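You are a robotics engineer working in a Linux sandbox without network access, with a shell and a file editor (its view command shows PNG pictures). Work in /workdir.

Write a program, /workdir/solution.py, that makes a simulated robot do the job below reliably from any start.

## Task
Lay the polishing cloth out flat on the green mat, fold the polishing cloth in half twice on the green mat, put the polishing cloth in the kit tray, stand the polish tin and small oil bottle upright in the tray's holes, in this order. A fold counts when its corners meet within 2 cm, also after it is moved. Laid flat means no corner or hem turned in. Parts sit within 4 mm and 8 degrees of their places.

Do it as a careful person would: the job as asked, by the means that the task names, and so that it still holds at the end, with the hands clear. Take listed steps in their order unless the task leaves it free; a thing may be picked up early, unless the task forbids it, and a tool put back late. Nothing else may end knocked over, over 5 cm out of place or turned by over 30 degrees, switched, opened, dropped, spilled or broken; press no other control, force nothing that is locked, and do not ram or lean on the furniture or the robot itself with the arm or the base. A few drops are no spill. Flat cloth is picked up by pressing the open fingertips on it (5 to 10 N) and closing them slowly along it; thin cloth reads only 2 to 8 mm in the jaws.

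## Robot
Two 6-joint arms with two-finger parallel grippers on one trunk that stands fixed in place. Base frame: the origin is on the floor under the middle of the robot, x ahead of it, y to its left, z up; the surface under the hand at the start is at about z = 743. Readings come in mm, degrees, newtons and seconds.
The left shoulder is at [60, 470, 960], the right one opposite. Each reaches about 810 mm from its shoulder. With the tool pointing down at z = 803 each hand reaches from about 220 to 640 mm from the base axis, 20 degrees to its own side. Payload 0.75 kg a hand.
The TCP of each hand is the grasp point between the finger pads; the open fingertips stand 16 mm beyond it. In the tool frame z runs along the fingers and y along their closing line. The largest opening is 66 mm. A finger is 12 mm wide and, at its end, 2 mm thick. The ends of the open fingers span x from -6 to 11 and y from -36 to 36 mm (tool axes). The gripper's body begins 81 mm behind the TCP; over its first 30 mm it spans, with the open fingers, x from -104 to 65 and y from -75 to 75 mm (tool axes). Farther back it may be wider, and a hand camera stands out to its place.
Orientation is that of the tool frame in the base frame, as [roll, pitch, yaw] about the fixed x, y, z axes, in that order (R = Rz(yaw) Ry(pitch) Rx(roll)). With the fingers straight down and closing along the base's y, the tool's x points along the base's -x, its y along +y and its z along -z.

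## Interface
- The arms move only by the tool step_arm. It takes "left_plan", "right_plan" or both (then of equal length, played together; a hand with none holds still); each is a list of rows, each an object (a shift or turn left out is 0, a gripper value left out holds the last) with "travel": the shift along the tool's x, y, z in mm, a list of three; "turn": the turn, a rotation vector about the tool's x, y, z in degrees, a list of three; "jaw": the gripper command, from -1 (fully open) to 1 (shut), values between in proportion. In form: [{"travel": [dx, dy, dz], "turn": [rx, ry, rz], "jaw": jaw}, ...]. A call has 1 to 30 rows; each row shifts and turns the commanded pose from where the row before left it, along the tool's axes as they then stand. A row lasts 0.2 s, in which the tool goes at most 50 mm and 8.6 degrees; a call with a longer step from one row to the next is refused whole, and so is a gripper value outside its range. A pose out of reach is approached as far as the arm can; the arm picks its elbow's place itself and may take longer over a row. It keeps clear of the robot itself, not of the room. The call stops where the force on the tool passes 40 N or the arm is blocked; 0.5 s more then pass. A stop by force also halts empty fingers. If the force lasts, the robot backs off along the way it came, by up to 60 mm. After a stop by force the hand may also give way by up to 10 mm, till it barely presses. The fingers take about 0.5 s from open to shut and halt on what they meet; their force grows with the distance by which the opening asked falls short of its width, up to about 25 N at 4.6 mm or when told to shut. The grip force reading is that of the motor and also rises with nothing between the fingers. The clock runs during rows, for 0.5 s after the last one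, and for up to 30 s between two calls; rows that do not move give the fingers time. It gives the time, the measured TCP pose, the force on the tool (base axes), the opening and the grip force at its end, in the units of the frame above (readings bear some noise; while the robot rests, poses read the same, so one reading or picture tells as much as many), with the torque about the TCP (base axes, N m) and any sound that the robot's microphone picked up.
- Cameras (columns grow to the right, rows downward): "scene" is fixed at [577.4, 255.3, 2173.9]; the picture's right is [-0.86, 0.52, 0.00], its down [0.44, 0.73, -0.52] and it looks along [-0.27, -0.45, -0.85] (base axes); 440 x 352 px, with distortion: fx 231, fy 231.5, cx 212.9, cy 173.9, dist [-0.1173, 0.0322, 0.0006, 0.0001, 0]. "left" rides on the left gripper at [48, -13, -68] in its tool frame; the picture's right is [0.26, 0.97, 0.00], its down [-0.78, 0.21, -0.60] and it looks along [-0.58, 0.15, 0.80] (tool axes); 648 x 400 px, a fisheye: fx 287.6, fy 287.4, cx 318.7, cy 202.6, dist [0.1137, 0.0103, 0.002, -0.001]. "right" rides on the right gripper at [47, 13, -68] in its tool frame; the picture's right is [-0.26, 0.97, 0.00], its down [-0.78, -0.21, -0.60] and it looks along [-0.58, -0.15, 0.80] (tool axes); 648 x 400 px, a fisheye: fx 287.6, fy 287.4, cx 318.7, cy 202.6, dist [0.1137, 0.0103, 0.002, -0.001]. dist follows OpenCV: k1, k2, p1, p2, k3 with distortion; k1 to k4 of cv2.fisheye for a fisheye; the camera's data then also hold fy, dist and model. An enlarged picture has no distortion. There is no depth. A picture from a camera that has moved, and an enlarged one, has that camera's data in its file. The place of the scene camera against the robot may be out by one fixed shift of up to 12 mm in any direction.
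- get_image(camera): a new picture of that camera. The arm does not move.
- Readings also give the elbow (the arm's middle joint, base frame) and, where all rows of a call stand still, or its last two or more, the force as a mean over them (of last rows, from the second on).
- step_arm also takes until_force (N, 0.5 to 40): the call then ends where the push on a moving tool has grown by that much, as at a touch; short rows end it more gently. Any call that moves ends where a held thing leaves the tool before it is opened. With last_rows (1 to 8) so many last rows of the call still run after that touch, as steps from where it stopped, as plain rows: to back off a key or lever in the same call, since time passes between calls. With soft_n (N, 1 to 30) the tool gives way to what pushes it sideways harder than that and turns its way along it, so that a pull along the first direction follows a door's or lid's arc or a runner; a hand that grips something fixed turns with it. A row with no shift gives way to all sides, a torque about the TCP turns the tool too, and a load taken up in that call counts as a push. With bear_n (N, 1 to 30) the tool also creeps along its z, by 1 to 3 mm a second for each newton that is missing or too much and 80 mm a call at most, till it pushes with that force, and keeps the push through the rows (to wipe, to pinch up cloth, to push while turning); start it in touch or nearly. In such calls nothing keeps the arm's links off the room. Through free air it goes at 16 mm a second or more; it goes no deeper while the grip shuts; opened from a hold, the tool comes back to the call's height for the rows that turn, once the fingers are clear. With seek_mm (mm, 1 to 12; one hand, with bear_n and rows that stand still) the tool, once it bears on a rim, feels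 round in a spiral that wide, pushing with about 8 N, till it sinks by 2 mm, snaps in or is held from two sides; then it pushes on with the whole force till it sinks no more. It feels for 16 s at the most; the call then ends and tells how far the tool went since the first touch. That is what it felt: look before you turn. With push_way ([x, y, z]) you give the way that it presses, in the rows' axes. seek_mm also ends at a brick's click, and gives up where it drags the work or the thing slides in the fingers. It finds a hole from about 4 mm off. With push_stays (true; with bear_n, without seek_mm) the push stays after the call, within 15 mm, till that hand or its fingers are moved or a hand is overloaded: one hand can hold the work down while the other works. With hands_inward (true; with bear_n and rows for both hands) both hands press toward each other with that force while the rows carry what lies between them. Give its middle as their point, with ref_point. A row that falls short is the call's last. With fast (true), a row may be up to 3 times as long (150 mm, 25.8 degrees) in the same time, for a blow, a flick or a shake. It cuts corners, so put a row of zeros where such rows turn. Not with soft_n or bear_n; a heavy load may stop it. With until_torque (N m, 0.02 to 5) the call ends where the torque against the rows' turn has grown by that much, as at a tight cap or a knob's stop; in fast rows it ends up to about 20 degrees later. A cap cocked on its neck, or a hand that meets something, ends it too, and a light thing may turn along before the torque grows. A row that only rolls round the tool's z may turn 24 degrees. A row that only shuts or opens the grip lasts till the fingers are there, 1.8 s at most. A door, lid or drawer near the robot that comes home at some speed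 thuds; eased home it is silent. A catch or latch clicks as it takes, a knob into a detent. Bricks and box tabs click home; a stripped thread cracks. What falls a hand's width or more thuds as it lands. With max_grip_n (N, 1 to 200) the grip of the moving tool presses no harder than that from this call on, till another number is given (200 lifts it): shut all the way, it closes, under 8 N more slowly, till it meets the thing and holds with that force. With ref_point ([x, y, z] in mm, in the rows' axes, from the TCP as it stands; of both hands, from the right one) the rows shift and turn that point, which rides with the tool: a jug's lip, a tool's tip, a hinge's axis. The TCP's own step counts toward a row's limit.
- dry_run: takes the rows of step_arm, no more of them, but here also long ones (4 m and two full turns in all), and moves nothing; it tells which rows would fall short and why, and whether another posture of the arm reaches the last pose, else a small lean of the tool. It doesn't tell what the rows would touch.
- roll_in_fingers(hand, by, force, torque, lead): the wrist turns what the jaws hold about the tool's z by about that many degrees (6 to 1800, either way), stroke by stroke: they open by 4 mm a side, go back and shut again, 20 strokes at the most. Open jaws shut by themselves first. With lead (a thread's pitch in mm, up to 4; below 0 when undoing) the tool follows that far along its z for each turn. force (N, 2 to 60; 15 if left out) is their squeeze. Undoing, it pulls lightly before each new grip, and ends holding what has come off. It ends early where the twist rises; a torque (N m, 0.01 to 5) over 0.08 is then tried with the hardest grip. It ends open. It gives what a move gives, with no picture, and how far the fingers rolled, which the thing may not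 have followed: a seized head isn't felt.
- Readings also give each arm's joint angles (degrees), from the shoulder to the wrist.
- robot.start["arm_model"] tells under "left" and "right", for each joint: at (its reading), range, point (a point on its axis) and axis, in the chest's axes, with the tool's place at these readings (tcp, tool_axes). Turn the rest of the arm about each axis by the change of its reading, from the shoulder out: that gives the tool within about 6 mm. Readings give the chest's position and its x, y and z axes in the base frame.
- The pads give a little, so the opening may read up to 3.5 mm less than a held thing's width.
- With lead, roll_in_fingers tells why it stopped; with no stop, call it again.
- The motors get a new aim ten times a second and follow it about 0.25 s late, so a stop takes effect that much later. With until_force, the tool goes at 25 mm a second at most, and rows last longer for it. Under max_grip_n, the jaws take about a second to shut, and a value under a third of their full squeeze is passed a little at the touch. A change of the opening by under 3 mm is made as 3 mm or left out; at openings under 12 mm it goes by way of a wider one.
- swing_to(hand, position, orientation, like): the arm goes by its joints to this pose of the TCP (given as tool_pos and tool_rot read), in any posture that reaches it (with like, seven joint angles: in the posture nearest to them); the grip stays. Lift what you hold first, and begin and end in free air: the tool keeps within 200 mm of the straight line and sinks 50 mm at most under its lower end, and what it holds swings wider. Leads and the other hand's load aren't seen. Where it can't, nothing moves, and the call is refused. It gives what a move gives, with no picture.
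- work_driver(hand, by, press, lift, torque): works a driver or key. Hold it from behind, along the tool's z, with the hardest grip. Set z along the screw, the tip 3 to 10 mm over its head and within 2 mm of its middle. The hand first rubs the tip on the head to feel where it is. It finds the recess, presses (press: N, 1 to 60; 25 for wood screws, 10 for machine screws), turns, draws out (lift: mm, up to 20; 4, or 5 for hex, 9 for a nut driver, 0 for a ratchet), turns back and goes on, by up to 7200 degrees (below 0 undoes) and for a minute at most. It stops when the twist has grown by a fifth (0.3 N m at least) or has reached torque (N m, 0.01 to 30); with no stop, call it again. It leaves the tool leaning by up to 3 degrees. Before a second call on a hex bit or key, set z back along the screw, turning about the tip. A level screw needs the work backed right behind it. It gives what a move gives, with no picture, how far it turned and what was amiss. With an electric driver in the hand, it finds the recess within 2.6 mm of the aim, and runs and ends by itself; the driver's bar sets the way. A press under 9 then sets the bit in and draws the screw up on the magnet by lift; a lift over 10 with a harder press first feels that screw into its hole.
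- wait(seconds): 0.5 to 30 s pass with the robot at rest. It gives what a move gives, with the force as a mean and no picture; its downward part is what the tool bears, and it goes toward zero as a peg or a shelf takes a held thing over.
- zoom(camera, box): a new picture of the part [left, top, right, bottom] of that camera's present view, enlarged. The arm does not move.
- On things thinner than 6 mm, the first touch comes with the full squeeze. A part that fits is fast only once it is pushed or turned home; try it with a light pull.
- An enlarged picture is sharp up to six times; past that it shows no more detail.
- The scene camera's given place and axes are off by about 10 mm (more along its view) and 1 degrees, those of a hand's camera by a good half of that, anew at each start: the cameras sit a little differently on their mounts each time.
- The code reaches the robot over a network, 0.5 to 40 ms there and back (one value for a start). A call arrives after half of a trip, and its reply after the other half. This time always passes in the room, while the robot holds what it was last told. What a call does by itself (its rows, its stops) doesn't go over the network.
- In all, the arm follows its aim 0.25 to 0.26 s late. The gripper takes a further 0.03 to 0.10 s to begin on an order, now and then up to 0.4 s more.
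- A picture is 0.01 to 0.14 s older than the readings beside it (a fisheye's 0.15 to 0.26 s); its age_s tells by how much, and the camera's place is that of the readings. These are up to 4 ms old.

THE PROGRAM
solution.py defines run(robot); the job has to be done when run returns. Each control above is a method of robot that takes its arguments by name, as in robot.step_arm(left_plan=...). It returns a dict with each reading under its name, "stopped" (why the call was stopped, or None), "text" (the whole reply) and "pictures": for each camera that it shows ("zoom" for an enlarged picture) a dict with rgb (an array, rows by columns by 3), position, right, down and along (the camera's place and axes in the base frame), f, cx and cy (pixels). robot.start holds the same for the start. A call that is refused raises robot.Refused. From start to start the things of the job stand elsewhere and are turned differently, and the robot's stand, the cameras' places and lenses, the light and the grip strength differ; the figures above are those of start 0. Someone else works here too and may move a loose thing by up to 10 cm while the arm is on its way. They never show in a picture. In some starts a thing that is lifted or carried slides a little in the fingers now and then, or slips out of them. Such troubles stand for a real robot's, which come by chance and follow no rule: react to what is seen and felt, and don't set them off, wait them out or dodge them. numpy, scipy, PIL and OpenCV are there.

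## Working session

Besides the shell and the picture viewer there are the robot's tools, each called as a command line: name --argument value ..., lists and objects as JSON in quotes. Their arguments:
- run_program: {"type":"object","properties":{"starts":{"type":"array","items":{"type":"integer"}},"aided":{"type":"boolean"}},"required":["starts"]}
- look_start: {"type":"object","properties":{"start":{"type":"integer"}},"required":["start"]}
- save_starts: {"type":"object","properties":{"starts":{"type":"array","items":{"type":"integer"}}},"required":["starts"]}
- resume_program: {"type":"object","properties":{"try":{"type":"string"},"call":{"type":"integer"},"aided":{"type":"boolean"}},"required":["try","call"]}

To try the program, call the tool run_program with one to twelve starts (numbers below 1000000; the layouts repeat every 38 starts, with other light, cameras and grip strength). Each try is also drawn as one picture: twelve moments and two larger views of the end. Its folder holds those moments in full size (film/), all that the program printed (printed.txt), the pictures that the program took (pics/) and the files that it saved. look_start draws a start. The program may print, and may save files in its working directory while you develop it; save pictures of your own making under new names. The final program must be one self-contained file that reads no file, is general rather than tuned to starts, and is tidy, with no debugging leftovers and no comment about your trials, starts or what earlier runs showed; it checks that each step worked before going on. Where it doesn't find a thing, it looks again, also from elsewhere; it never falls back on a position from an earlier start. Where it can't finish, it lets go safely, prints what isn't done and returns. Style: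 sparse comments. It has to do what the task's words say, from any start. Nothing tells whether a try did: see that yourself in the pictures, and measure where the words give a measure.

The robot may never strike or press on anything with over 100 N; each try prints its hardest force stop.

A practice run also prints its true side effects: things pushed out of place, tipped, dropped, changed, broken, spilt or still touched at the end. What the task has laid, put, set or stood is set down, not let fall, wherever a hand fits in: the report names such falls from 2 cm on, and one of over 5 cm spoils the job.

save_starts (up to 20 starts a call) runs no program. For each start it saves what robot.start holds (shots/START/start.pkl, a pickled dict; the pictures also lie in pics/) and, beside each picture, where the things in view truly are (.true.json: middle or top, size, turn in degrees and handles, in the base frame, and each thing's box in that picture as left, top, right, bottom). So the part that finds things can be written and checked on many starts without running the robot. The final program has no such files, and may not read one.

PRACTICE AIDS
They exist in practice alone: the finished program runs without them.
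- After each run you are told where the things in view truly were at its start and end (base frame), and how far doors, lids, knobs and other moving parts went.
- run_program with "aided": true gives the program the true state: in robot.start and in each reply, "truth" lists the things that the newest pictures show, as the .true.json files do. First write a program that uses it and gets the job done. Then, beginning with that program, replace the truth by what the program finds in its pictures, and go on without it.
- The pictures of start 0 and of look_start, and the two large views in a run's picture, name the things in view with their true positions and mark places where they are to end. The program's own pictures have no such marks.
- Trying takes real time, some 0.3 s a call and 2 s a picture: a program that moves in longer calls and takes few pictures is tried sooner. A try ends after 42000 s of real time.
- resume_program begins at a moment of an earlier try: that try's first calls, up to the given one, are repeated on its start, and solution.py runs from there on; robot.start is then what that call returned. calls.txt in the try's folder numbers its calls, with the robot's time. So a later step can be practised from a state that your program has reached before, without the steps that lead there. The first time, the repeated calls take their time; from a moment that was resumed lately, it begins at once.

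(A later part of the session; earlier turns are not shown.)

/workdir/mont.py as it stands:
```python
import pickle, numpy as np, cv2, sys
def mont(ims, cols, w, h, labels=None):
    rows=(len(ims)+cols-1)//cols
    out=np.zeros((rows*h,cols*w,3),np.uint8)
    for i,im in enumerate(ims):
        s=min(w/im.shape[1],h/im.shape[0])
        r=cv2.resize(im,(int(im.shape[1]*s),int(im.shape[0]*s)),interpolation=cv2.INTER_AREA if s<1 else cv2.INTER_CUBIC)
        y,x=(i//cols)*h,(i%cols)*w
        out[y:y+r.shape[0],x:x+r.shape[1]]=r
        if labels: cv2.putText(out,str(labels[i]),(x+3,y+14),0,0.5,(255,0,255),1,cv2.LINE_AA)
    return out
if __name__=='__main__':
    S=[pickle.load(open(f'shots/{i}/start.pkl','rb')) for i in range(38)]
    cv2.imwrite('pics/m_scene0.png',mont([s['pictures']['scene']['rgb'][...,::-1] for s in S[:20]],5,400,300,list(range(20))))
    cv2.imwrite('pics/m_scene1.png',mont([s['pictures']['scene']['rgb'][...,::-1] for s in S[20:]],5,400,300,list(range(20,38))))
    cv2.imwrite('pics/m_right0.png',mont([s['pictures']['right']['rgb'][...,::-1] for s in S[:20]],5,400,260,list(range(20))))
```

```bash
cd /workdir && cat src/g_kitsight.py src/h_kit.py; cat dev/hook.py dev/e23.py
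```

```text
# ---------------------------------------------------------------- seeing the kit

BENCH = -3.0
TRAY_TOP = 27.0
TRAY_FLOOR = 2.0
HOLE_DEPTH = 14.0
TRAY_HALF = np.array([155.0, 116.0])
WELL = np.array([-39.0, 0.0, 0.0])
WELL_HALF = np.array([110.0, 110.0])


class Part:
    """A round thing that stands upright, known by the colours along some of its rings."""

    def __init__(self, name, radius, height, grip, hole, play, rings):
        self.name, self.radius, self.height, self.grip = name, radius, height, grip
        self.hole, self.play, self.rings = at(hole, TRAY_TOP), play, rings

    def find(self, view, near=None, within=25.0, held=False):
        """The middle of the part's foot, or None."""
        red = np.clip((-view.over_red - 0.25) / 0.6, 0, 1) * (view.over_blue < 0.7)
        brown = np.clip((-view.over_red - 0.12) / 0.25, 0, 1) * np.clip((view.over_red + 1.2) / 0.2, 0, 1)
        grey = np.exp(-(view.over_red ** 2 + (view.over_blue - 0.15) ** 2) / 0.2 ** 2)
        layers = {"red": red, "brown": brown, "grey": grey}
        layers.update({"not " + colour: 1 - layer for colour, layer in layers.items()})

        def score(feet, _=None):
            facing = bearing(view.pose[:3, 3] - feet)[:, None]
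            shares = []
            for colour, rings in self.rings.items():
                z, radius, angle = np.array([(z, radius, side * angle) for z, radius, *arc in rings
                                             for angle in np.arange(*arc, 12) for side in (-1, 1)]).T
                ring = radius[:, None] * heading(facing + angle)
                points = feet[:, None] + np.dstack([ring, np.broadcast_to(z, ring.shape[:2])])
                shares.append(view.sample(layers[colour], points).mean(1))
            return np.prod(shares, 0)

        colour, rings = next(iter(self.rings.items()))
        level = BENCH if near is None else near[2]
        seen = view.ground(np.argwhere(grow(layers[colour] > 0.7, 3))[::3, ::-1], level + rings[0][0])
        cells = np.unique(np.round(seen[norm(seen - view.pose[:3, 3]) < 700, :2] / 12), axis=0)
        cells = np.unique((4 * cells[:, None] + np.argwhere(np.ones((9, 9))) - 4).reshape(-1, 2), axis=0)
        feet = np.c_[3 * cells, np.where((near is None) & (np.abs(3 * cells) < MAT_HALF).all(1), 0, level)]
        feet = feet if near is None else feet[norm(feet - near) < within]
        if not len(feet):
            return None
        foot, quality = climb(score, feet[np.argmax(score(feet))], [1, 1, 1.5 * held], [1.5, 1, 0.6, 0.4, 0.2])
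        return foot if quality > (0.36 if near is None else 0.2) else None


# rings by colour: height, radius, and arc to either side of the direction toward the camera
TIN = Part("polish tin", 27.5, 28.0, 17.0, (111.3, 72.5), 2.0, {
    "red": [(28, 21, 6, 180), (28, 23, 6, 180), (28, 23.9, 6, 180)],
    "not red": [(28, 24.9, 6, 180), (28, 26, 6, 180)]})
BOTTLE = Part("small oil bottle", 16.0, 75.0, 30.0, (111.3, -82.0), 1.5, {
    "brown": [(55, 12.5, 6, 115), (60, 10.8, 6, 100), (48.5, 15.5, 6, 55)],
    "grey": [(75, 8.6, 6, 180), (64.5, 9.2, 6, 75), (45.5, 16, 6, 55), (43, 16, 6, 55)],
    "not grey": [(75, 10.3, 114, 180), (61.5, 9.8, 6, 70)],
    "not brown": [(50, 16.5, 70, 130), (45.5, 16, 6, 60), (64, 9.2, 6, 75)]})


def tray_edges(eye):
    """Points on the tray's edges in its own frame, the way off the wood, and which are its outline."""
    points, normals = [], []
    for centre, half in ((np.zeros(2), TRAY_HALF), (WELL[:2], -WELL_HALF)):
        for normal in np.round(heading(np.arange(4) * 90)):
            points.append(centre + half * (normal + perp(normal) * np.linspace(-0.95, 0.95, 30)[:, None]))
            normals.append(np.tile(normal, (30, 1)))
    for part in (TIN, BOTTLE):
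        normals.append(heading(np.arange(30) * 12))
        points.append(part.hole[:2] - (part.radius + part.play) * normals[-1])
    points, normals = np.vstack(points), np.vstack(normals)
    outline = np.arange(len(points)) < 120
    walls = outline & (((eye[:2] - points) * normals).sum(1) > 0)
    return np.c_[points, np.where(walls, BENCH, TRAY_TOP)], np.c_[normals, np.zeros(len(points))], outline


def fit_tray(view, guess, scales, steps):
    """The tray's pose near a guess, and the share of its edges that are seen there."""
    points, normals, outline = tray_edges(apply(np.linalg.inv(guess), view.pose[:3, 3]))

    def score(moves, step):
        poses = guess @ frame(moves[:, :3], rot_z(moves[:, 3]))
        sides = [(points + side * max(0.7 * step, 0.5) * normals) @ np.swapaxes(poses[:, :3, :3], 1, 2)
                 + poses[:, None, :3, 3] for side in (-1, 1)]
        colour = np.diff([view.sample(view.over_red, side[:, outline]) for side in sides], axis=0)[0]
        shade = -np.diff([view.sample(view.light, side[:, ~outline]) for side in sides], axis=0)[0]
        return np.tanh(np.maximum(np.c_[colour, shade], 0) / 0.2).mean(1)

    move, quality = climb(score, np.zeros(4), scales, steps)
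    return guess @ frame(at(move, 0), rot_z(move[3])), quality


def find_tray(view):
    """The tray's pose, with x toward its holes, from a view of all of it; or None."""
    wood = shrink((np.hypot(view.over_red + 0.17, 0.6 * (view.over_blue - 0.36)) < 0.15) & (view.light > 3.9), 1)
    if not wood.any():
        return None
    labels, _ = ndimage.label(grow(wood, 5))
    pixels = np.argwhere(grow(wood & (labels == np.argmax(np.bincount(labels[wood]))), 1))[:, ::-1]
    centre, size, angle = cv2.minAreaRect(view.ground(pixels, TRAY_TOP)[:, :2].astype(np.float32))
    if np.abs(np.sort(size)[::-1] - 2 * TRAY_HALF).max() > 35:
        return None
    fits = [fit_tray(view, frame(at(centre, 0), rot_z(angle + 90 * (size[1] > size[0]) + turn)),
                     [1, 1, 0, 0.25], [5, 3, 1.5, 0.8, 0.4]) for turn in (0, 180)]
    pose, quality = max(fits, key=lambda fit: fit[1])
    return pose if quality > 0.25 else None
# ---------------------------------------------------------------- packing the tin and the bottle

class KitWork:
    """Finds the tray and the parts, and stands the parts in their holes."""

    # where to look, in turn: middle and half size
    AREAS = [((0, 310), (230, 60)), ((0, -370), (200, 130)), ((0, 0), (230, 230)), ((-130, 330), (130, 130)),
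             ((150, 330), (150, 130)), ((-80, -420), (170, 200)), ((100, -420), (220, 200)), ((300, 0), (90, 300))]

    def __init__(self, rig):
        self.rig = rig
        self.arms = rig.arms
        self.feet = {}
        self.tray = None
        self.relay = at(np.clip(rig.front - [70, 0], 60 - MAT_HALF, MAT_HALF - 60), 0)

    def views(self, areas):
        for centre, half in areas:
            hand = self.rig.nearer(centre)
            self.rig.withdraw([OTHER[hand]])
            view = self.rig.inspect(hand, box_of(centre, half))
            if view:
                yield view

    def note(self, part, foot):
        self.feet[part] = foot
        self.rig.things[part.name] = (foot[:2], np.full(2, part.radius), foot[2] + part.height)

    def locate(self, *parts):
        """Looks for the parts where they were last seen, then all over the bench."""
        missing = list(parts)
        for view in self.views([(self.feet[part], (110, 110)) for part in parts if part in self.feet] + self.AREAS):
            for part in missing[:]:
                foot = part.find(view)
                if foot is not None:
                    self.note(part, foot)
                    missing.remove(part)
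            if not missing:
                return
        raise Failure(f"the {missing[0].name} was not found standing on the bench")

    def locate_tray(self):
        last = [] if self.tray is None else [(self.tray[:2, 3], self.rig.things["tray"][1] + 27)]
        for view in self.views(last + sorted(self.AREAS, key=lambda area: area[0][1] >= 0)):
            self.tray = find_tray(view)
            if self.tray is not None:
                self.rig.things["tray"] = (self.tray[:2, 3], np.abs(self.tray[:2, :2]) @ TRAY_HALF - 12, TRAY_TOP)
                return
        raise Failure("the kit tray was not found")

    def grip_poses(self, hand, part, goal):
        """Hand poses that hold the part where it stands and with its foot at goal; or None."""
        arm, rise = self.arms[hand], part.grip * UP
        turns, tilts = (a.ravel() for a in np.meshgrid(np.arange(-120, 121, 15), np.arange(0, 41, 5)))
        picks = hand_pose(self.feet[part] + rise, arm.outward(self.feet[part]) + turns, tilts)
        drops = hand_pose(goal + rise, arm.outward(goal), tilts)
        self.rig.things.pop(part.name)
        ok = self.rig.clear_above(hand, picks) & self.rig.clear_above(hand, drops)
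        cost = tilts / 10 + (turns / 70) ** 2 - np.minimum(self.rig.room(hand, arm.solve(picks)), 45) / 8
        self.note(part, self.feet[part])
        best = np.argmin(cost + 99 * ~ok)
        return (picks[best], drops[best]) if ok[best] else None

    def grasp(self, hand, part, pose):
        """Grips the part; returns its foot's place in the hand, or None."""
        rig, arm = self.rig, self.arms[hand]
        over = shifted(pose, (part.height - part.grip + 14) * UP)
        rig.swing({hand: shifted(over, 45 * UP)}, {hand: FULL_GAP})
        rig.settle(hand, over, 3)
        foot = part.find(rig.look(hand, learn=False), self.feet[part], 15)
        if foot is None:
            return None
        rig.things.pop(part.name)
        rig.settle(hand, shifted(over, foot - self.feet[part]), 1.2)
        if rig.move({hand: shifted(pose, foot - self.feet[part])}, 50, close=True):
            return None
        rig.jaws([hand], 2 * part.radius + np.array([8, 4, 0, -10, -10]))
        return apply(np.linalg.inv(arm.pose), foot) if self.holding(hand, part) else None

    def holding(self, hand, part):
        return abs(self.arms[hand].gap - 2 * part.radius + 1.5) < 5

    def carry(self, hand, part, inhand, pose):
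        """Carries the part just clear of everything till the hand is 12 mm above this pose."""
        rig, first = self.rig, self.arms[hand].target
        start, end = apply(first, inhand), apply(pose, inhand)
        ways = []
        for via in [(start + end) / 2, *ring_of(start, 80), *ring_of(end, 80)]:
            feet = np.vstack([np.linspace(a, b, int(norm(b - a) / 15) + 2) for a, b in ((start, via), (via, end))])
            tops = [top * (norm(np.maximum(np.abs(feet[:, :2] - centre) - half, 0)) < part.radius + 18)
                    for centre, half, top in rig.things.values()]
            feet[:, 2] = ndimage.maximum_filter1d(np.max(tops, 0), 3) + 12
            run = np.r_[0, np.cumsum(norm(np.diff(feet, axis=0)))]
            turns = rot_z(wrap(bearing(pose[:, 1]) - bearing(first[:, 1])) * np.clip((run - 50) / max(run[-1] - 90, 1), 0, 1))
            poses = frame(feet, turns @ first[:3, :3]) @ frame(-inhand)
            ways.append((feet[:, 2].sum() + 20 * feet[:, 2].max() + 1e4 * (~rig.feasible({hand: poses})).sum(), poses))
        stopped = rig.move({hand: min(ways, key=lambda way: way[0])[1]}, 110, ease=True)
        self.feet[part] = apply(self.arms[hand].pose, inhand)
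        return not stopped and self.holding(hand, part)

    def set_down(self, hand, part, inhand, pose):
        """Stands the held part on the mat, where both hands reach it."""
        if not self.carry(hand, part, inhand, pose):
            return False
        self.rig.move({hand: shifted(pose, 7 * UP)}, 30)
        self.rig.trim([hand])
        self.rig.move({hand: shifted(pose, -1.5 * UP)}, 20)
        self.feet[part] = at(apply(self.arms[hand].pose, inhand), 0)
        return True

    def insert(self, hand, part, inhand):
        """Lowers the part from just above its hole into it; tells whether it went down."""
        rig, arm = self.rig, self.arms[hand]
        for attempt in range(4):
            view = rig.look(hand, learn=False)
            foot = part.find(view, apply(arm.pose, inhand), 15, held=True)
            tray, quality = fit_tray(view, self.tray, [1, 1, 0, 0], [1.5, 0.8, 0.4, 0.2])
            if quality < 0.1 or not self.holding(hand, part):
                return False
            inhand = inhand if foot is None else apply(np.linalg.inv(arm.pose), foot)
            rim = shifted(arm.target, apply(tray, part.hole) - apply(arm.target, inhand))
            rig.settle(hand, shifted(rim, 5 * UP), 0.7)
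            rig.move({hand: shifted(rim, -7 * UP)}, 20, close=True)
            if arm.pose[2, 3] > rim[2, 3] - 3.5 and attempt:
                rig.seek(hand)
            if arm.pose[2, 3] < rim[2, 3] - 3.5:
                rig.move({hand: shifted(rim, -(HOLE_DEPTH + 2) * UP)}, 20, close=True)
                if arm.pose[2, 3] < rim[2, 3] - HOLE_DEPTH + 5:
                    return True
            rig.move({hand: shifted(rim, 12 * UP)}, 40, close=True)
        return False

    def let_go(self, hand, part):
        pose = self.arms[hand].target
        self.rig.jaws([hand], [2 * part.radius + 1, 2 * part.radius + 7, FULL_GAP])
        self.rig.move({hand: shifted(pose, (part.height - part.grip + 35) * UP)}, 70, ease=True, close=True)
        self.rig.trim([hand])
        self.note(part, self.feet[part])

    def seated(self, part, view):
        """Whether the view shows the part on the floor of its hole."""
        tray, _ = fit_tray(view, self.tray, [1, 1, 0, 0], [1.5, 0.8, 0.4])
        seat = apply(tray, part.hole) - HOLE_DEPTH * UP
        foot = part.find(view, seat)
        return foot is not None and norm(foot - seat) < part.play + 2

    def stow(self, part):
        """Stands the part in its hole, by way of the mat if the tray's hand cannot reach it."""
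        self.locate(part)
        for _ in range(8):
            packer = self.rig.nearer(self.tray[:2, 3])
            hand = packer if self.grip_poses(packer, part, self.relay) else OTHER[packer]
            if hand == packer:
                self.locate_tray()
            hole = apply(self.tray, part.hole)
            poses = self.grip_poses(hand, part, hole if hand == packer else self.relay)
            if poses is None:
                raise Failure(f"the {part.name} is out of reach")
            self.rig.withdraw([OTHER[hand]])
            inhand = self.grasp(hand, part, poses[0])
            placed = inhand is not None
            if placed and hand == packer:
                placed = self.carry(hand, part, inhand, poses[1])
                if placed and self.insert(hand, part, inhand):
                    self.feet[part] = hole - HOLE_DEPTH * UP
                elif placed:
                    turn = rot_z(self.arms[hand].outward(self.relay) - self.arms[hand].outward(hole))
                    placed = self.set_down(hand, part, inhand, frame(self.relay + part.grip * UP, turn @ poses[1][:3, :3]))
            elif placed:
                placed = self.set_down(hand, part, inhand, poses[1])
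            self.let_go(hand, part)
            view = self.rig.look(hand, learn=False)
            self.rig.withdraw([hand])
            if self.seated(part, view):
                return
            if not placed:
                self.locate(part)
        raise Failure(f"the {part.name} could not be stood in its hole")

# ======== development hooks (never part of the final program)
import pickle, time, os, sys, traceback
np.set_printoptions(precision=1,suppress=True,linewidth=200)
class Spy:
    def __init__(s,robot):
        s.r=robot; s.start=robot.start; s.Refused=robot.Refused; s.last=dict(robot.start); s.n=0; s.f=open('log.txt','w'); s.t0=time.time(); s.rig=None; s.mat=None
        os.makedirs('v',exist_ok=True); s.note_truth(robot.start)
    def note_truth(s,r):
        for t in r.get('truth',[]):
            if t['name']=='green mat': s.mat=np.array(t['top'])
            if t['name']=='kit tray' and 'top' in t and s.mat is None: s.mat=np.array(t['top'])+[79,385,-2]
    def __getattr__(s,name):
        def f(**k):
            try: r=getattr(s.r,name)(**k)
            except s.Refused as e: s.log('STOP refused',name,e); raise
            s.n+=1; s.last.update(r); s.note_truth(r)
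            if name in('get_image','zoom'): s.pic=list(r['pictures'].values())[0]
            if r.get('stopped'): s.log('STOP',name,r['stopped'][:60])
            if 'out of reach' in r.get('text',''): s.log('STOP short',r['text'].split('out of reach')[1][30:130])
            return r
        return f
    def log(s,*a): print('[%d t%.0f r%.0f]'%(s.n,s.last.get('clock',0),time.time()-s.t0),*a,file=s.f,flush=True)
    def truth(s,name='polishing cloth',key='own_corners'):
        for t in s.last.get('truth',[]):
            if t['name']==name and key in t:
                v=np.array(t[key]); return v-s.mat if v.ndim and v.shape[-1]==3 and key!='size' else v
SPY=None
def log(*a): SPY.log(*a)
def _dump(kind,hand,view):
    p={k:v for k,v in SPY.pic.items() if k!='rgb'}
    cv2.imwrite('v/%04d_%s.png'%(SPY.n,hand),view.rgb[...,::-1])
    pickle.dump(dict(p=p,pose=view.pose,cast=view.cast,hand=hand,kind=kind,truth=SPY.last.get('truth'),mat=SPY.mat,arms={h:(a.pose,a.gap,a.eye) for h,a in SPY.rig.arms.items()},stack=[f.name for f in traceback.extract_stack()[-7:-2]]),open('v/%04d_%s.pkl'%(SPY.n,hand),'wb'))
_look,_zoom=Rig.look,Rig.zoom
def look_(self,hand,*a,**k):
    arm=self.arms[hand]; before=arm.pose@arm.eye; n=len(self.calibration.shots[hand]); tip=np.linalg.inv(arm.eye)
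    v=_look(self,hand,*a,**k); _dump('look',hand,v)
    d=((v.pose-before)@tip)[:3,3]
    if VERB or norm(d)>3 and n>6: log('look',hand,'learnt' if len(self.calibration.shots[hand])>n else 'NOT learnt',d)
    return v
def zoom_(self,hand,*a,**k):
    v=_zoom(self,hand,*a,**k); _dump('zoom',hand,v); return v
Rig.look,Rig.zoom=look_,zoom_
VERB=False
def checkpoint(rig,tag,**extra):
    d={k:v for k,v in rig.__dict__.items() if k!='robot'}
    pickle.dump((d,SPY.n,SPY.mat,SPY.start,extra),open('ck_%d.pkl'%SPY.n,'wb')); log('CHECKPOINT',tag)
def begin(robot,ck=None):
    global SPY
    SPY=Spy(robot)
    if ck is None: rig=Rig(SPY); extra={}
    else:
        d,SPY.n,SPY.mat,SPY.start,extra=_Un(open('/workdir/runs/'+ck,'rb')).load()
        rig=Rig.__new__(Rig); rig.__dict__.update(d); rig.robot=SPY
        for a in rig.arms.values():
            if not hasattr(a,'posture'): a.posture=list(robot.start.get(a.hand+'_joint angles',SPY.start[a.hand+'_joint angles']))
            if not hasattr(a,'low'): a.low=np.maximum(a.limits[:,0]+4,[-120,-30,32,-100,14,-168]); a.high=np.minimum(a.limits[:,1]-2,[120,70,165,100,124,168])
            if not hasattr(a,'bias'): a.bias=np.zeros(6); a.command=a.command-a.SAG*a.burden(a.goal); a.lead=np.sign(a.lead)
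    SPY.rig=rig; SPY.extra=extra
    return rig
class _Un(pickle.Unpickler):
    def find_class(s,m,n): return globals()[n] if n in globals() and isinstance(globals()[n],type) and not m.startswith(('numpy','scipy')) else super().find_class(m,n)
import types as _t
_m=_t.ModuleType('devmod'); sys.modules['devmod']=_m
for _k,_v in list(globals().items()):
    if isinstance(_v,type) and _v.__module__==Rig.__module__ and _v is not Rig: _v.__module__='devmod'; setattr(_m,_k,_v)
Rig.__module__='devmod'; _m.Rig=Rig
def snap(tag='',c=(0,0,60),half=(270,270,80)):
    """scene zoom for my own eyes"""
    p=SPY.start['pictures']['scene']; T=SPY.rig.arms['left'].base@camera_frame(p)
    u=Lens(p).pixels(apply(np.linalg.inv(T),np.array(c)+np.array(list(itertools.product((-1,1),repeat=3)))*half))
    m=u.mean(0); u=m+(u-m)*.72
    r=SPY.zoom(camera='scene',box=[int(x) for x in (*np.maximum(u.min(0),0),*np.minimum(u.max(0),[440,352]))])
    os.makedirs('s',exist_ok=True); cv2.imwrite('s/%04d_%s.png'%(SPY.n,tag),r['pictures']['zoom']['rgb'][...,::-1])
    t=SPY.truth()
    log('snap',tag,None if t is None else t.astype(int).tolist(),SPY.truth(key='lies_open'),'gaps',[a.gap for a in SPY.rig.arms.values()])
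def true_things(rig):
    for t in SPY.start.get('truth',[]):
        if 'foot_top_z' in t and t['name'] in('polish tin','small oil bottle'): rig.things[t['name']]=((np.array(t['centre'])-SPY.mat)[:2],np.array(t['size'][:2])/2,t['foot_top_z'][1]-743)
    rig.things['tray']=(np.array([-40,-385.]),np.array([143,104.]),27)
def guarded(f):
    def run(robot):
        try: f(robot)
        except Exception as e:
            log(traceback.format_exc()); print('EXC',repr(e)[:200])
    return run
def traced(cls,name,fmt=None):
    f=getattr(cls,name)
    def g(self,*a,**k):
        r=f(self,*a,**k); log('fold' if name[:4]=='fold' else name,fmt(self,r,*a) if fmt else r); return r
    setattr(cls,name,g)
def gaps_(): return [a.gap for a in SPY.rig.arms.values()]
def yt(T): return T[:3,3].astype(int).tolist(),int(bearing(-T[:2,0])),int(np.degrees(np.arccos(-T[2,2])))
traced(ClothWork,'pinch',lambda s,r,P,*a:(r,gaps_(),[(h[0],*yt(T)) for h,T in P.items()],'W'+''.join(str(len(w)) for w in a[1].values())))
traced(ClothWork,'lay_out',lambda s,r,*a:(r,int(a[-1]),int(s.bar[4]),gaps_()))
traced(ClothWork,'trail')
traced(Rig,'jaws',lambda s,r,H,*a:[(h[0],(s.arms[h].pose-s.arms[h].target)[:3,3],s.arms[h].force.round(),s.arms[h].gap,SPY.last[h+'_grip_force']) for h in H])
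def ps(P): return 'u%.2f'%P.unevenness,P.sides.round(),'b',P.blunt.round(),'r%.0f s%.0f a%.2f'%(P.ragged,P.stray,P.area/CLOTH**2),(P.hemmed*100).round()
_send=Rig.send
def send_(self,joints,*a,**k):
    r=_send(self,joints,*a,**k)
    with open('send.pkl','ab') as f:
        for h in joints:
            m=self.arms[h]; pickle.dump(dict(n=SPY.n,h=h,cmd=m.command,q=m.joints,goal=m.goal,lead=m.lead,F=m.force,gap=m.gap,T=m.target,P=m.pose,stop=r,rows=np.array(joints[h]),by=[x.name for x in traceback.extract_stack()[-7:-1]]),f)
    return r
Rig.send=send_
_pi=Patch.__init__
def pi_(s,*a,**k): _pi(s,*a,**k); t=SPY.truth(); s.sheets[0].view.rgb.shape[:2]!=(400,648) and log('patch',*ps(s),None if t is None else t.astype(int).tolist(),SPY.truth(key='lies_open'))
Patch.__init__=pi_
_rel=ClothWork.release
def rel_(s,hands,*a,**k):
    if SNAP:
        for h in hands: s.rig.look(h,False)
    return _rel(s,hands,*a,**k)
ClothWork.release=rel_; SNAP=True
_feas=Rig.feasible
def feas_(s,poses,slack=0.0):
    ok=_feas(s,poses,slack)
    if slack and not np.all(ok):
        J={h:s.arms[h].solve(T) for h,T in poses.items()}; i=np.argmin(ok)
        log('INFEASIBLE rows',np.flatnonzero(~ok),'of',len(ok),'apart %.0f'%s.apart(J).min(),[(h,T[i,:3,3],J[h][i],'m%.0f r%.0f'%(s.arms[h].margin(T).min(),s.room(h,J[h]).min())) for h,T in poses.items()])
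    return ok
Rig.feasible=feas_
_cl=climb; QS=[0]
def climb(*a): r=_cl(*a); QS.append(round(float(r[1]),2)); return r
def tf(part):
    t=SPY.truth(part.name,'centre'); return None if t is None else (t-[0,0,part.height/2],SPY.truth(part.name,'tilt'))
traced(Part,'find',lambda s,r,*a:(s.name,r,QS[-1],tf(s)))
_ft=fit_tray
def fit_tray(*a): r=_ft(*a); log('tray',r[0][:2,3],'%.1f q%.2f'%(bearing(r[0][:2,0]),r[1])); return r
traced(Rig,'settle',lambda s,r,h,T,*a:(s.arms[h].pose-T)[:3,3])
traced(Rig,'seek',lambda s,r,h:(s.arms[h].pose[:3,3],SPY.last['text'][:300]))
for _n in('grasp','carry','set_down','insert'): traced(KitWork,_n,lambda s,r,h,*a:(h,r,s.arms[h].gap,s.arms[h].pose[:3,3],s.arms[h].force))
traced(KitWork,'seated')
[traced(ClothWork,n,lambda s,r,*a:bool(r)) for n in('fold_over','fold_hanging')]; traced(ClothWork,'find_edge',lambda s,r,h,g,*w:(h,r-g)); traced(ClothWork,'pack',lambda s,r,*a:r)
traced(ClothWork,'unpack'); traced(ClothWork,'stroke')
import glob
def run_no(): return max(int(os.path.basename(d)[:3]) for d in glob.glob('/workdir/runs/[0-9]*') if os.path.exists(d+'/film.png'))+1
def peek(rig,hand,point,yaw,slant,dist=200,half=45):
    arm=rig.arms[hand]; point=at(point,3)
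    for dy in (0,10,-10,20,-20,30,-30):
        for row in (90,60,120):
            T=rig.viewpoint(hand,point,dist,yaw+dy,slant,row)
            if rig.feasible({hand:T}) and T[2,3]>28:
                rig.swing({hand:T},{hand:FULL_GAP}); return rig.zoom(hand,rig.look(hand),np.vstack([ring_of(point,half,z) for z in(0,15)]))
    log('nopeek',yaw,slant)
_pause=Rig.pause
def pause_(s,t):
    _pause(s,t)
    if t==1.0 and 'truth' in SPY.start:
        SPY.get_image(camera='scene'); C=SPY.truth(); l,r=(a.pose[:3,3] for a in s.arms.values()); b=unit((l-r)[:2])
        if C is not None: C=C-(l+r)/2; log('hang',np.c_[C[:,:2]@-perp(b),C[:,:2]@b,C[:,2]].round().astype(int).tolist(),'dz %.0f'%(l-r)[2],gaps_())
Rig.pause=pause_
_fe=fit_end
def fit_end(S,m,o,w):
    r=_fe(S,m,o,w); T=SPY.truth()
    if T is not None: T=T[np.argsort(T[:,2])[:2]]; log('fit_end',r[0]-m,'%.0f'%wrap(bearing(r[1])-bearing(o)),'true',T[:,:2].mean(0)-r[0],'%.1f'%(wrap(2*(bearing(T[0]-T[1])+90-bearing(r[1])))/2))
    return r
def rebuild(robot,s):
    global SPY
    SPY=Spy(robot); SPY.start=pickle.load(open('/workdir/shots/%d/start.pkl'%s,'rb')); rig=SPY.rig=Rig(SPY); SPY.get_image(camera='scene'); rig.pause(.5); rig.anchor(HANDS)
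    c=rig.calibration; c.state[:2]=(-SPY.mat[:2]-c.STAND[:2])/300; c.assign(c.state); rig.calibrate(); K=KitWork(rig); K.locate(TIN,BOTTLE); K.locate_tray(); return rig
@guarded
def run(robot):
    global SNAP
    SNAP=False
    rig=begin(robot); rig.calibrate(); K=KitWork(rig); K.locate(TIN,BOTTLE); K.locate_tray(); W=ClothWork(rig); W.TRIES=10; bite=HEM
    for cycle in range(3):
        P=W.spread(bite); checkpoint(rig,'flat',P=P); bite=HEM
        if not W.attempt(W.fold_over,P): continue
        P=W.survey(); checkpoint(rig,'strip',P=P); bite=TOP_LAYER
        if not W.attempt(W.fold_hanging,P): continue
        P=W.survey(); m=W.side; k=np.argmax(P.corners@heading(65*m)); c=P.corners[k]+8*(P.inward[k]+P.inward[k-1]); h=HANDS[int(m<0)]; rig.withdraw([OTHER[h]])
        peek(rig,h,P.centre,-60*m,12,290,125); peek(rig,h,c,-70*m,55); peek(rig,h,c,-85*m,66,180); rig.withdraw()
        if cycle!=1: K.locate_tray()
        checkpoint(rig,'packet',P=P,tray=K.tray)
        if cycle!=1 and P.area<.32*CLOTH**2 and W.attempt(W.pack,P,K.tray):
            well=apply(K.tray,WELL); P=Patch([ClothMap(rig.inspect('right',box_of(well,WELL_HALF)),well)]); checkpoint(rig,'packed',P=P,tray=K.tray)
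            c=P.corners[np.argmax(P.corners@[-m,1])]-[-8*m,8]; peek(rig,'right',c,0,15,220)
            if cycle==0: W.attempt(W.unpack,P,K.tray); bite=HEM
```

```bash
cd /workdir/dev && cat t75.py t76.py off.py ed.py; python3 t75.py '095*' h | cut -c1-210
```

```text
# stagger of the layers (bottom to top) through the steps: along | across | z
from off import *
import re,ast
def stages(f):
    out=[]; last=None; side=None
    for l in open(f):
        m=re.match(r'\[(\d+) t\d+ r\d+\] (\w+) ?(.*)',l)
        if not m: continue
        n,k,r=m.groups(); T=re.search(r'\[\[.*\]\]',r)
        if k=='patch' and T: last=np.array(ast.literal_eval(T[0]),float)
        if k=='hang': out.append(('hang',n,np.array(ast.literal_eval(T[0]),float)))
        if k=='CHECKPOINT' and last is not None: out.append((r.strip(),n,last))
    return out
def fm(v): return ' '.join('%3d'%round(x) for x in v)
if __name__=='__main__':
  for f in sorted(sum([glob.glob('/workdir/runs/%s/log.txt'%p) for p in sys.argv[1].split(',')],[])):
    run=f.split('/')[-2]; S=stages(f)
    if len(S)<2: continue
    m=1 if rig_of(run).front[1]>0 else -1; order=None
    for k,n,C in S:
        if k=='flat':
            far=np.argsort(C[:,0])[2:]; near=np.argsort(C[:,0])[:2]
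            if rig_of(run).front[0]<-100: far,near=near,far
            far=far[np.argsort(m*C[far,1])]; near=near[np.argsort(m*C[near,1])]; order=[far[0],near[0],near[1],far[1]]
            D=C[order]; print(run,n,'flat hems %.0f %.0f diag %.0f'%(norm(D[0]-D[3]),norm(D[1]-D[2]),norm(D[0]-D[2])-norm(D[1]-D[3])),'z',fm(D[:,2])); continue
        if order is None: continue
        D=C[order]; mis=norm(D[:,None]-D).max()
        if k=='strip':
            u=unit((D[2]+D[3]-D[0]-D[1])[:2]); c=D[:,:2].mean(0); a=np.abs((D[:,:2]-c)@u); b=(D[:,:2]-c)@perp(u)*m; z=D[:,2]; mis=max(norm(D[0]-D[1]),norm(D[2]-D[3]))
        elif k=='hang': a,b,z=-D[:,2],m*D[:,1],D[:,0]
        elif k=='packet': a,b,z=D[:,0],m*D[:,1],D[:,2]
        elif k=='packed': a,b,z=D[:,1],-m*D[:,0],D[:,2]
        else: continue
        if k!='hang' or 'h' in sys.argv: print('   %-6s %4s'%(k,n),fm(a-a.mean()),'|',fm(b-b.mean()),'|',fm(z),'MIS %.0f'%mis)
# why is fold 2's pinch infeasible
from off import *
for spec in sys.argv[1:]:
    run,n=spec.split('/'); d=pickle.load(open('/workdir/runs/%s/ck_%s.pkl'%(run,n),'rb')); rig=Rig.__new__(Rig); rig.__dict__.update(d[0]); patch=d[4]['P']; W=ClothWork(rig); self=W
    side = np.argmax(self.side * patch.inward[:, 1])
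    lengthwise = perp(unit(patch.inward[side - 1] - patch.inward[side - 3]))
    edges, ways = ({hand: values[side - 2 + SIDE[hand]] for hand in HANDS} for values in (patch.middles, patch.inward[:, None]))
    aims={hand: (edges[hand] + self.CREASE_DEPTH * ways[hand][0] + self.CREEP * patch.inward[side], lengthwise, -90 * self.side, self.side * 24 + SIDE[hand] * 12) for hand in HANDS}
    poses, costs = zip(*(self.pinch_options(hand, *aims[hand]) for hand in HANDS))
    left, right = (self.arms[hand].solve(T) for hand, T in zip(HANDS, poses))
    A=rig.apart({"left": left[:, None], "right": right})
    print(spec,'side',W.side,'front',rig.front,'centre',patch.centre,'sides',patch.sides,'len',bearing(lengthwise).round(),'pts',[aims[h][0]-rig.front+[430,0] for h in HANDS],'apart',A.max() if A.size else None)
    for h,T in zip(HANDS,poses): print('   ',h,[(yt(t)[0],int(np.degrees(np.arcsin(-t[2,0])).round())) for t in T])
import sys,glob,pickle,os,time
sys.path.insert(0,'/workdir'); sys.path.insert(0,'/workdir/dev')
from full import *
from mont import mont
np.set_printoptions(precision=2,suppress=True,linewidth=190)
def load(f):
    f=f[:-4]; d=pickle.load(open(f+'.pkl','rb')); p=dict(d['p']); p['rgb']=cv2.imread(f+'.png')[...,::-1].copy()
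    v=View(p,d['pose'],d['cast']); v.meta=d; v.name=f.split('/')[-3].replace('start','')+'/'+f.split('/')[-1]; return v
def meta(f): return pickle.load(open(f[:-4]+'.pkl','rb'))
def files(pat,kind=None,fn=None):
    return [f for f in sorted(glob.glob('/workdir/runs/'+pat+'/v/*.pkl')) if (kind is None or meta(f)['kind']==kind) and (fn is None or fn in meta(f)['stack'])]
def truth(v,name='polishing cloth',key='own_corners'):
    for t in v.meta['truth'] or []:
        if t['name']==name and key in t:
            x=np.array(t[key]); return x-v.meta['mat'] if x.ndim and x.shape[-1]==3 else x
def line(im,v,a,b,col,n=60):
    for u in v.project(np.linspace(a,b,n)): cv2.circle(im,(int(u[0]),int(u[1])),1,col,-1)
def show(ims,cols,w,h,labels=None,name='a'): cv2.imwrite('/workdir/pics/%s.png'%name,mont(ims,cols,w,h,labels))
def sends(run):
    f=open('/workdir/runs/%s/send.pkl'%run,'rb'); o=[]
    while 1:
        try: o.append(pickle.load(f))
        except EOFError: return o
import types,full
_m=types.ModuleType('devmod'); sys.modules['devmod']=_m; _m.__dict__.update(full.__dict__)
def rig_of(run,k=-1):
    f=sorted(glob.glob('/workdir/runs/%s/ck_*.pkl'%run),key=lambda f:int(f.split('_')[-1][:-4]))[k]
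    r=Rig.__new__(Rig); r.__dict__.update(pickle.load(open(f,'rb'))[0])
    for a in r.arms.values():
        if not hasattr(a,'low'): a.low=np.maximum(a.limits[:,0]+4,[-120,-30,32,-100,14,-168]); a.high=np.minimum(a.limits[:,1]-2,[120,70,165,100,124,168])
    return r
def yt(T): return int(bearing(-T[:2,0])),int(np.degrees(np.arccos(-T[2,2])))
import json
def ideal(s):
    st=pickle.load(open('/workdir/shots/%d/start.pkl'%s,'rb')); rig=Rig(types.SimpleNamespace(start=st)); T={}
    for f in glob.glob('/workdir/shots/%d/pics/*.true.json'%s):
        for t in json.load(open(f))['things']: T.setdefault(t['name'],{}).update(t)
    if 'green mat' not in T: return None
    mat=np.array(T['green mat']['top']); rig.mat=mat
    for a in rig.arms.values(): a.base=frame(-mat); a.goal=a.solve(a.home)
    for n in('polish tin','small oil bottle'):
        if n in T: t=T[n]; rig.things[n]=((np.array(t['centre'])-mat)[:2],np.array(t['size'][:2])/2,t['foot_top_z'][1]-743)
    rig.things['tray']=(np.array([-40,-385.]),np.array([155,116.]),27); return rig
def rep(f,old,new,n=1):
    f='/workdir/'+f; s=open(f).read(); assert s.count(old)>=1,('missing',old[:60]); assert n is None or s.count(old)==n,('many',old[:60]); open(f,'w').write(s.replace(old,new))
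def cut(f,a,b,new):
    f='/workdir/'+f; s=open(f).read(); i=s.index(a); j=s.index(b,i+1) if b else len(s); open(f,'w').write(s[:i]+new+s[j:])
def add(f,new): open('/workdir/'+f,'a').write(new)
095_start11 107 flat hems 318 313 diag 46 z   3   1   1   2
   strip   145   7  -7   5  -5 |   9  -9   2  -2 |   8   1   1   9 MIS 24
095_start11 258 flat hems 320 321 diag -22 z  17   1   8   1
   strip   296  -5   5  -4   4 |  -4   4   6  -6 |   3   2   7   6 MIS 15
   hang    312 -14   5   1   9 |   4   7   4 -15 | -14  -5   4  12 MIS 40
   hang    315 -12   5   0   6 |   4   6   2 -12 |  -5   2  12  18 MIS 34
   packet  338 -14   1   0  14 |  -3   5   5  -6 |   1   1   8   7 MIS 29
095_start11 506 flat hems 321 323 diag -16 z   8   4  11   1
   strip   542  -7   7  -2   2 |   1  -1  -2   2 |  16   4   5   7 MIS 19
   hang    556 -18   6   6   6 |   1   2  -3   0 | -29 -20   0   3 MIS 40
   hang    562 -16   8   6   2 |   0   0  -4   4 | -21 -11   8  13 MIS 38
   packet  597 -17   4  10   4 | -14   4   0  10 |   1   1  10  11 MIS 34
   packed  614 -14   2   6   6 |   7  -3  -6   3 |   3   3  10  12 MIS 24
095_start13 141 flat hems 321 320 diag -20 z   2   2   6   2
   strip   177  -2   2   0   0 |  -2   2  -2   2 |   5   2   4   6 MIS 7
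   hang    193  -5  10  -3  -3 |   2 -10   4   4 | -11 -10   4  13 MIS 29
   hang    196  -1  12  -5  -6 |   0  -9   5   3 |  -1   2  16  20 MIS 28
   packet  233  -4  12  -4  -4 |  -3  -6   4   5 |   1   1   6   7 MIS 20
   packed  249  -6  10  -4  -1 |  -2  -9   5   6 |   3   3   7   9 MIS 20
095_start13 633 flat hems 321 319 diag 11 z   3   2   2   1
   strip   671  -4   4   6  -6 |  10 -10   2  -2 |   8   1   4  20 MIS 23
095_start13 767 flat hems 321 319 diag -6 z   1   7   6   1
   strip   805 -10  10  -3   3 |  -1   1   2  -2 |  20   6   5  10 MIS 24
   hang    820 -18   6   8   6 |  -2   5   0  -3 | -30 -13  -3  19 MIS 55
   hang    823 -17   7   8   3 |  -4   6   1  -2 | -27  -9   2  23 MIS 54
   packet  859 -22   5   9   9 | -13   5   3   4 |   1   1   8  14 MIS 38
   packed  875 -15   3   4   7 |   1   1  -2   1 |   3   3   9  17 MIS 26
095_start17 116 flat hems 321 314 diag 33 z   2   1   1   1
   strip   164   2  -2   0   0 |   8  -8   5  -5 |   5   1   1   3 MIS 18
095_start17 225 flat hems 321 325 diag -7 z   6   1   1  10
   strip   274  -2   2   4  -4 |   1  -1  -5   5 |   2   1   1   2 MIS 14
   hang    289 -10   6   5   0 |   7   1  -7  -2 | -15  -3  -2  18 MIS 36
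   hang    295  -7   7   4  -4 |   6   2  -6  -2 |  -7   1   4  22 MIS 31
   packet  318 -10   2   6   2 |  -1   3  -2  -1 |   3   2   2   6 MIS 17
095_start17 613 flat hems 317 319 diag 7 z   1   4   1   5
   strip   649  -2   2   2  -2 |   1  -1   1  -1 |   6   3   1   6 MIS 7
095_start22 299 flat hems 321 320 diag 1 z   7   3   1   2
   strip   357  -2   2   2  -2 |   5  -5  -4   4 |   1   2   1  10 MIS 13
   hang    373  -6   7   7  -8 |   8  -6  -8   6 |  -9 -10  -6  13 MIS 30
   hang    376  -4   8   6 -11 |   5  -7  -7   8 |   0  -1   2  21 MIS 33
   packet  404 -11   8  10  -8 |   4  -3  -4   3 |   5   1   3  16 MIS 23
   packed  421  -6   8   8 -10 |   3  -6  -6  10 |   7   3   5  14 MIS 26
095_start22 562 flat hems 324 317 diag -9 z   2   1   7   1
   strip   634  -4   4  -2   2 |   6  -6  -3   3 |  13   1   4  14 MIS 19
   hang    650 -11   8   2   2 |   5 -14   2   6 | -69 -31 -14 -13 MIS 57
   hang    653  -8   6   0   0 |  -1  -9   3   8 | -67 -13  -5  -7 MIS 63
   packet  677 -46  12  16  18 | -10  -6   6  10 |   2   2   1   1 MIS 66
095_start22 993 flat hems 318 318 diag 16 z   3  16   4   1
   strip  1033  -2   2   3  -3 |   4  -4   5  -5 |  10  11   2  11 MIS 15
095_start25 437 flat hems 321 320 diag 3 z   2   3   3   1
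   strip   473  -2   2   2  -2 |   6  -6   5  -5 |   5   1   1  20 MIS 22
095_start25 603 flat hems 318 315 diag -6 z   3   5   7   2
   strip   645  -5   5  -3   3 |   6  -6  -3   3 |  15   4   2   9 MIS 20
   hang    661 -16   6   6   4 |  10  -4  -8   2 | -24  -6   5  20 MIS 49
   hang    664 -12   7   4   1 |   6  -4  -6   4 | -17   4  16  28 MIS 47
   packet  689 -24   8  10   6 |   8  -6  -6   5 |   1   1   5  14 MIS 38
095_start25 788 flat hems 321 321 diag -3 z   1   1   1   3
   strip   835  -4   4   1  -1 |  -1   1   1  -1 |  12   1   1  14 MIS 14
   hang    851 -10  10   2  -2 |   2  -4   5  -4 | -27  -6   4  28 MIS 56
   hang    854  -6  16  -2  -8 |   4 -10   6   0 | -15   1   7  35 MIS 50
   packet  882 -16  14   1   2 |   1  -3   4  -1 |   1   3   1  18 MIS 30
   packed  899   2  17 -10  -9 |   0  -5   5  -1 |   3   9   6  20 MIS 29
095_start26 113 flat hems 321 323 diag -20 z   3   2   7   1
   strip   162  -3   3   0   0 |   3  -3  -2   2 |  11   1   5  10 MIS 13
   hang    180  -4  12  -4  -4 |   2  -2  -2   2 | -18  -3   7  13 MIS 31
   hang    183  -1  14  -6  -8 |   0  -3  -1   5 |  -9   6  16  21 MIS 31
   packet  211 -10  14  -1  -2 |  -1  -1  -1   4 |   1   1   9  13 MIS 24
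   packed  228  -4  14  -4  -4 |   0  -4   0   4 |   3   3  12  16 MIS 23
095_start26 395 flat hems 311 323 diag 7 z   1  10   7   1
   strip   433  -3   3   3  -3 |  -1   1   3  -3 |   8   7   6  12 MIS 11
   hang    447  -7   3   6  -3 |  11   6  -3 -15 | -28 -26   1  12 MIS 48
   hang    450   0   4   6 -10 |   4   2   0  -6 | -18 -14  14  23 MIS 44
   packet  474 -10   0   8   1 |   5   8  -2 -10 |   1   1  15  17 MIS 25
095_start26 617 flat hems 312 319 diag 21 z   5  17   1   1
   strip   666  -3   3   2  -2 |   3  -3   2  -2 |   6   9   1  15 MIS 15
   hang    682  -2   8   2  -8 |   5 -14   7   1 | -11 -17   2  26 MIS 48
   hang    685   0   9   3 -11 |   6 -14   7   2 |  -4 -11   7  29 MIS 47
   packet  714 -10   6   4  -2 |   4 -13  10   0 |   6   1   6  23 MIS 27
   packed  731   0   8   0  -8 |   5 -13   9   0 |   8   3  14  27 MIS 32
095_start3 116 flat hems 319 322 diag 21 z   1   3   1   1
   strip   158  -1   1   5  -5 |   4  -4  10 -10 |   4   2   1  24 MIS 33
095_start3 244 flat hems 312 321 diag -4 z   3   1   9  13
   strip   280  -3   3  -1   1 |  -2   2   1  -1 |   8   2   4   6 MIS 9
095_start3 441 flat hems 318 323 diag -5 z   6   5  10   5
   strip   477  -4   4   0   0 |   1  -1   2  -2 |   7   3   7   7 MIS 9
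   hang    496  -4   8   2  -6 |   3  -1  -4   3 |  -8   1  14   8 MIS 24
   hang    499   0   8   1  -8 |   2  -1  -3   3 |   1  10  22  15 MIS 22
   packet  526  -8   7   4  -4 |   0   1  -2   2 |   1   3  14  12 MIS 18
   packed  543  -6   8   4  -7 |   1  -1  -4   4 |   3   5  18  11 MIS 19
095_start32 127 flat hems 324 325 diag -19 z   1   1   4   1
   strip   201  -3   3   0   0 |   1  -1  -3   3 |   5   1   2   5 MIS 8
   hang    215  -7   9   0  -2 |   1  -5  -1   4 | -24  -2  11  13 MIS 37
   hang    221  -2  11  -4  -5 |   3  -7   2   3 | -12   5  22  23 MIS 35
   packet  254 -10  12  -2   0 |  -2  -2   1   3 |   1   6   6   8 MIS 23
   packed  271  -8  10   3  -5 |  -1  -7   0   7 |   3   7   9   9 MIS 21
095_start32 735 flat hems 323 323 diag 16 z   1   7   8   1
   strip   775   1  -1   8  -8 |   1  -1   7  -7 |   6   4   7  19 MIS 24
   hang    791  -2  11  10 -18 |  10  -6   6 -10 | -10  -6  11  24 MIS 43
   hang    794  -1  11  10 -20 |  12  -8   4  -8 |  -1   2  19  29 MIS 41
   packet  819 -20  17  14 -10 |   7  -6   6  -6 |   3   1   7  22 MIS 39
095_start32 1057 flat hems 323 322 diag -16 z   4   1  10   3
   strip  1095  -2   2   0   0 |  -2   2  -1   1 |  11   1   5   6 MIS 12
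   hang   1111  -9   5   1   3 |   7   5 -10  -2 | -11   5  23  23 MIS 39
   hang   1114  -8   6   2   0 |   7   7 -12  -2 |  -4   6  25  25 MIS 36
   packet 1147 -18   2  12   4 |  -1   6  -7   1 |   1   1  10   6 MIS 33
   packed 1164 -22   2  10   8 |   4   6 -10   0 |   3   4  10   8 MIS 36
095_start37 195 flat hems 323 323 diag 5 z   4   3   2   1
   strip   231  -3   3   1  -1 |   8  -8   1  -1 |   1   2   1  16 MIS 18
   hang    247  -5   9   2  -5 |  10  -8   2  -4 | -14  -6   8  21 MIS 37
   hang    250  -1  10   1  -9 |   8 -10   2   0 |  -4   0  14  27 MIS 34
   packet  279 -13  13   3  -2 |   7  -6   3  -3 |   1   1   4  20 MIS 29
   packed  295  -8  14   8 -15 |  11 -11   1   0 |   3   3   5  22 MIS 36
095_start37 456 flat hems 315 322 diag 3 z   1   1   1   5
   strip   520   0   0   4  -4 |   1  -1   8  -8 |   7   1   1  19 MIS 25
095_start37 585 flat hems 321 319 diag -7 z   5   3  10   5
   strip   644   1  -1   0   0 | -11  11   9  -9 |   3   4  12   5 MIS 22
   hang    658   6  -7  -4   4 | -18  23  15 -21 |  -8  -6   7  16 MIS 50
   hang    661  12  -6  -6   0 | -26  24  20 -18 | -13   0  15  22 MIS 56
   packet  693   4 -18  -6  20 | -20  18  17 -15 |   1   1  13   1 MIS 50
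   packed  710   2  -8  -2   8 | -22  20  14 -14 |   3   3  17   8 MIS 43
095_start9 181 flat hems 320 314 diag -30 z   7   4   1   1
   strip   230  -8   8  -8   8 |   4  -4  -5   5 |   7   3   1   7 MIS 20
   hang    248 -12   6  -6  12 |  12   6 -12  -8 | -11  -8   4  13 MIS 40
   hang    251  -9   6  -5   9 |  10   5 -11  -4 |  -4   1   6  18 MIS 32
   packet  282 -20   4  -1  16 |   5   6 -11   0 |   1   1   3   7 MIS 37
   packed  299 -12   6  -5  10 |  12   2 -10  -4 |   3   3   6  10 MIS 28
095_start9 483 flat hems 320 320 diag -11 z   1   3  13   2
   strip   521  -6   6  -2   2 |  -3   3  -2   2 |  18   2   9  12 MIS 21
   hang    537 -10  12  -2   0 |  -4  -2  -2   8 | -25  -9  17  20 MIS 48
   hang    540  -7  14  -3  -3 |  -1   0  -8   9 | -18  -1  23  26 MIS 45
   packet  564 -16  10   4   0 |  -8   4  -2   6 |   1   4  15  16 MIS 29
095_start9 717 flat hems 323 323 diag 1 z   7   1   1   2
   strip   778  -3   3  -2   2 |   4  -4   1  -1 |   1   1   1   3 MIS 9
   hang    794  -8   4   2   2 |   8 -14   2   4 |  -4   3   6  12 MIS 26
   hang    797  -5   7   1  -3 |   6 -10   2   2 |   8  19  19  25 MIS 24
   packet  829 -22   9   6   8 |   4  -4   2   0 |   5   4   4   9 MIS 32
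   packed  846 -13   8   7  -2 |   7  -8  -2   2 |   7   6   6  12 MIS 26
```

```bash
cd /workdir && ls old dev | tr '\n' ' '; echo; for f in dev/e[0-9]*.py; do echo "$f: $(grep -o 'def [a-z_0-9]*' $f | cut -c5- | tr '\n' ' ')"; done | cut -c1-150; ls runs | cut -c1-3 | uniq -c | awk '$1>2{printf "%s:%s ",$2,$1}'
```

```text
dev: __pycache__ cal.pkl cam0.py col.py dry.py e1.py e10.py e11.py e12.py e13.py e14.py e15.py e16.py e17.py e17a.py e18.py e19.py e19a.py e2.py e20.py e21.py e22.py e23.py e24.py e25.py e26.py e27.py e28.py e29.py e3.py e4.py e5.py e6.py e7.py e8.py e9.py ed.py full.py fx.py fy.py hook.py k0.py lg.sh m.py off.py ov.py p1.py p2.py p3.py q.py sp.py sp.sh t1.py t10.py t11.py t12.py t13.py t14.py t15.py t16.py t17.py t18.py t19.py t2.py t20.py t21.py t22.py t23.py t24.py t25.py t26.py t27.py t28.py t29.py t3.py t30.py t31.py t32.py t33.py t34.py t35.py t36.py t37.py t38.py t39.py t4.py t40.py t41.py t42.py t43.py t44.py t45.py t46.py t47.py t48.py t49.py t5.py t50.py t51.py t52.py t53.py t54.py t55.py t56.py t57.py t58.py t59.py t6.py t60.py t61.py t62.py t63.py t64.py t65.py t7.py t70.py t71.py t72.py t73.py t74.py t75.py t76.py t77.py t78.py t79.py t8.py t9.py v0.py x25.sh z.py zs.py  old: e_clothsight_063.py e_clothsight_072.py e_clothsight_cornerfold.py f_cloth_063.py f_cloth_071.py f_cloth_072.py f_cloth_cornerfold.py src_1 src_midlift 
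dev/e1.py: home best over survey run 
dev/e10.py: film run 
dev/e11.py: run 
dev/e12.py: run see 
dev/e13.py: run 
dev/e14.py: run 
dev/e15.py: run 
dev/e16.py: run f 
dev/e17.py: scoop  finish ridge spot edge 
dev/e17a.py: run 
dev/e18.py: run 
dev/e19.py: pic spot pose_at down shut refind trial 
dev/e19a.py: run 
dev/e2.py: run 
dev/e20.py: run 
dev/e21.py: run 
dev/e22.py: stag pack run 
dev/e23.py: run 
dev/e24.py: run 
dev/e25.py: run tr 
dev/e26.py: nudge run 
dev/e27.py: run 
dev/e28.py: run 
dev/e29.py: run 
dev/e3.py: run 
dev/e4.py: run near go 
dev/e5.py: run probe 
dev/e6.py: mid_fold run 
dev/e7.py: close film trial run 
dev/e8.py: bar lift_fold run 
dev/e9.py: bar film scoop run 
005:4 006:3 007:6 008:12 009:9 013:10 024:12 025:4 026:3 027:10 029:8 030:8 035:8 038:6 039:8 040:8 053:8 068:12 071:12 072:8 073:12 086:12 095:12 
```

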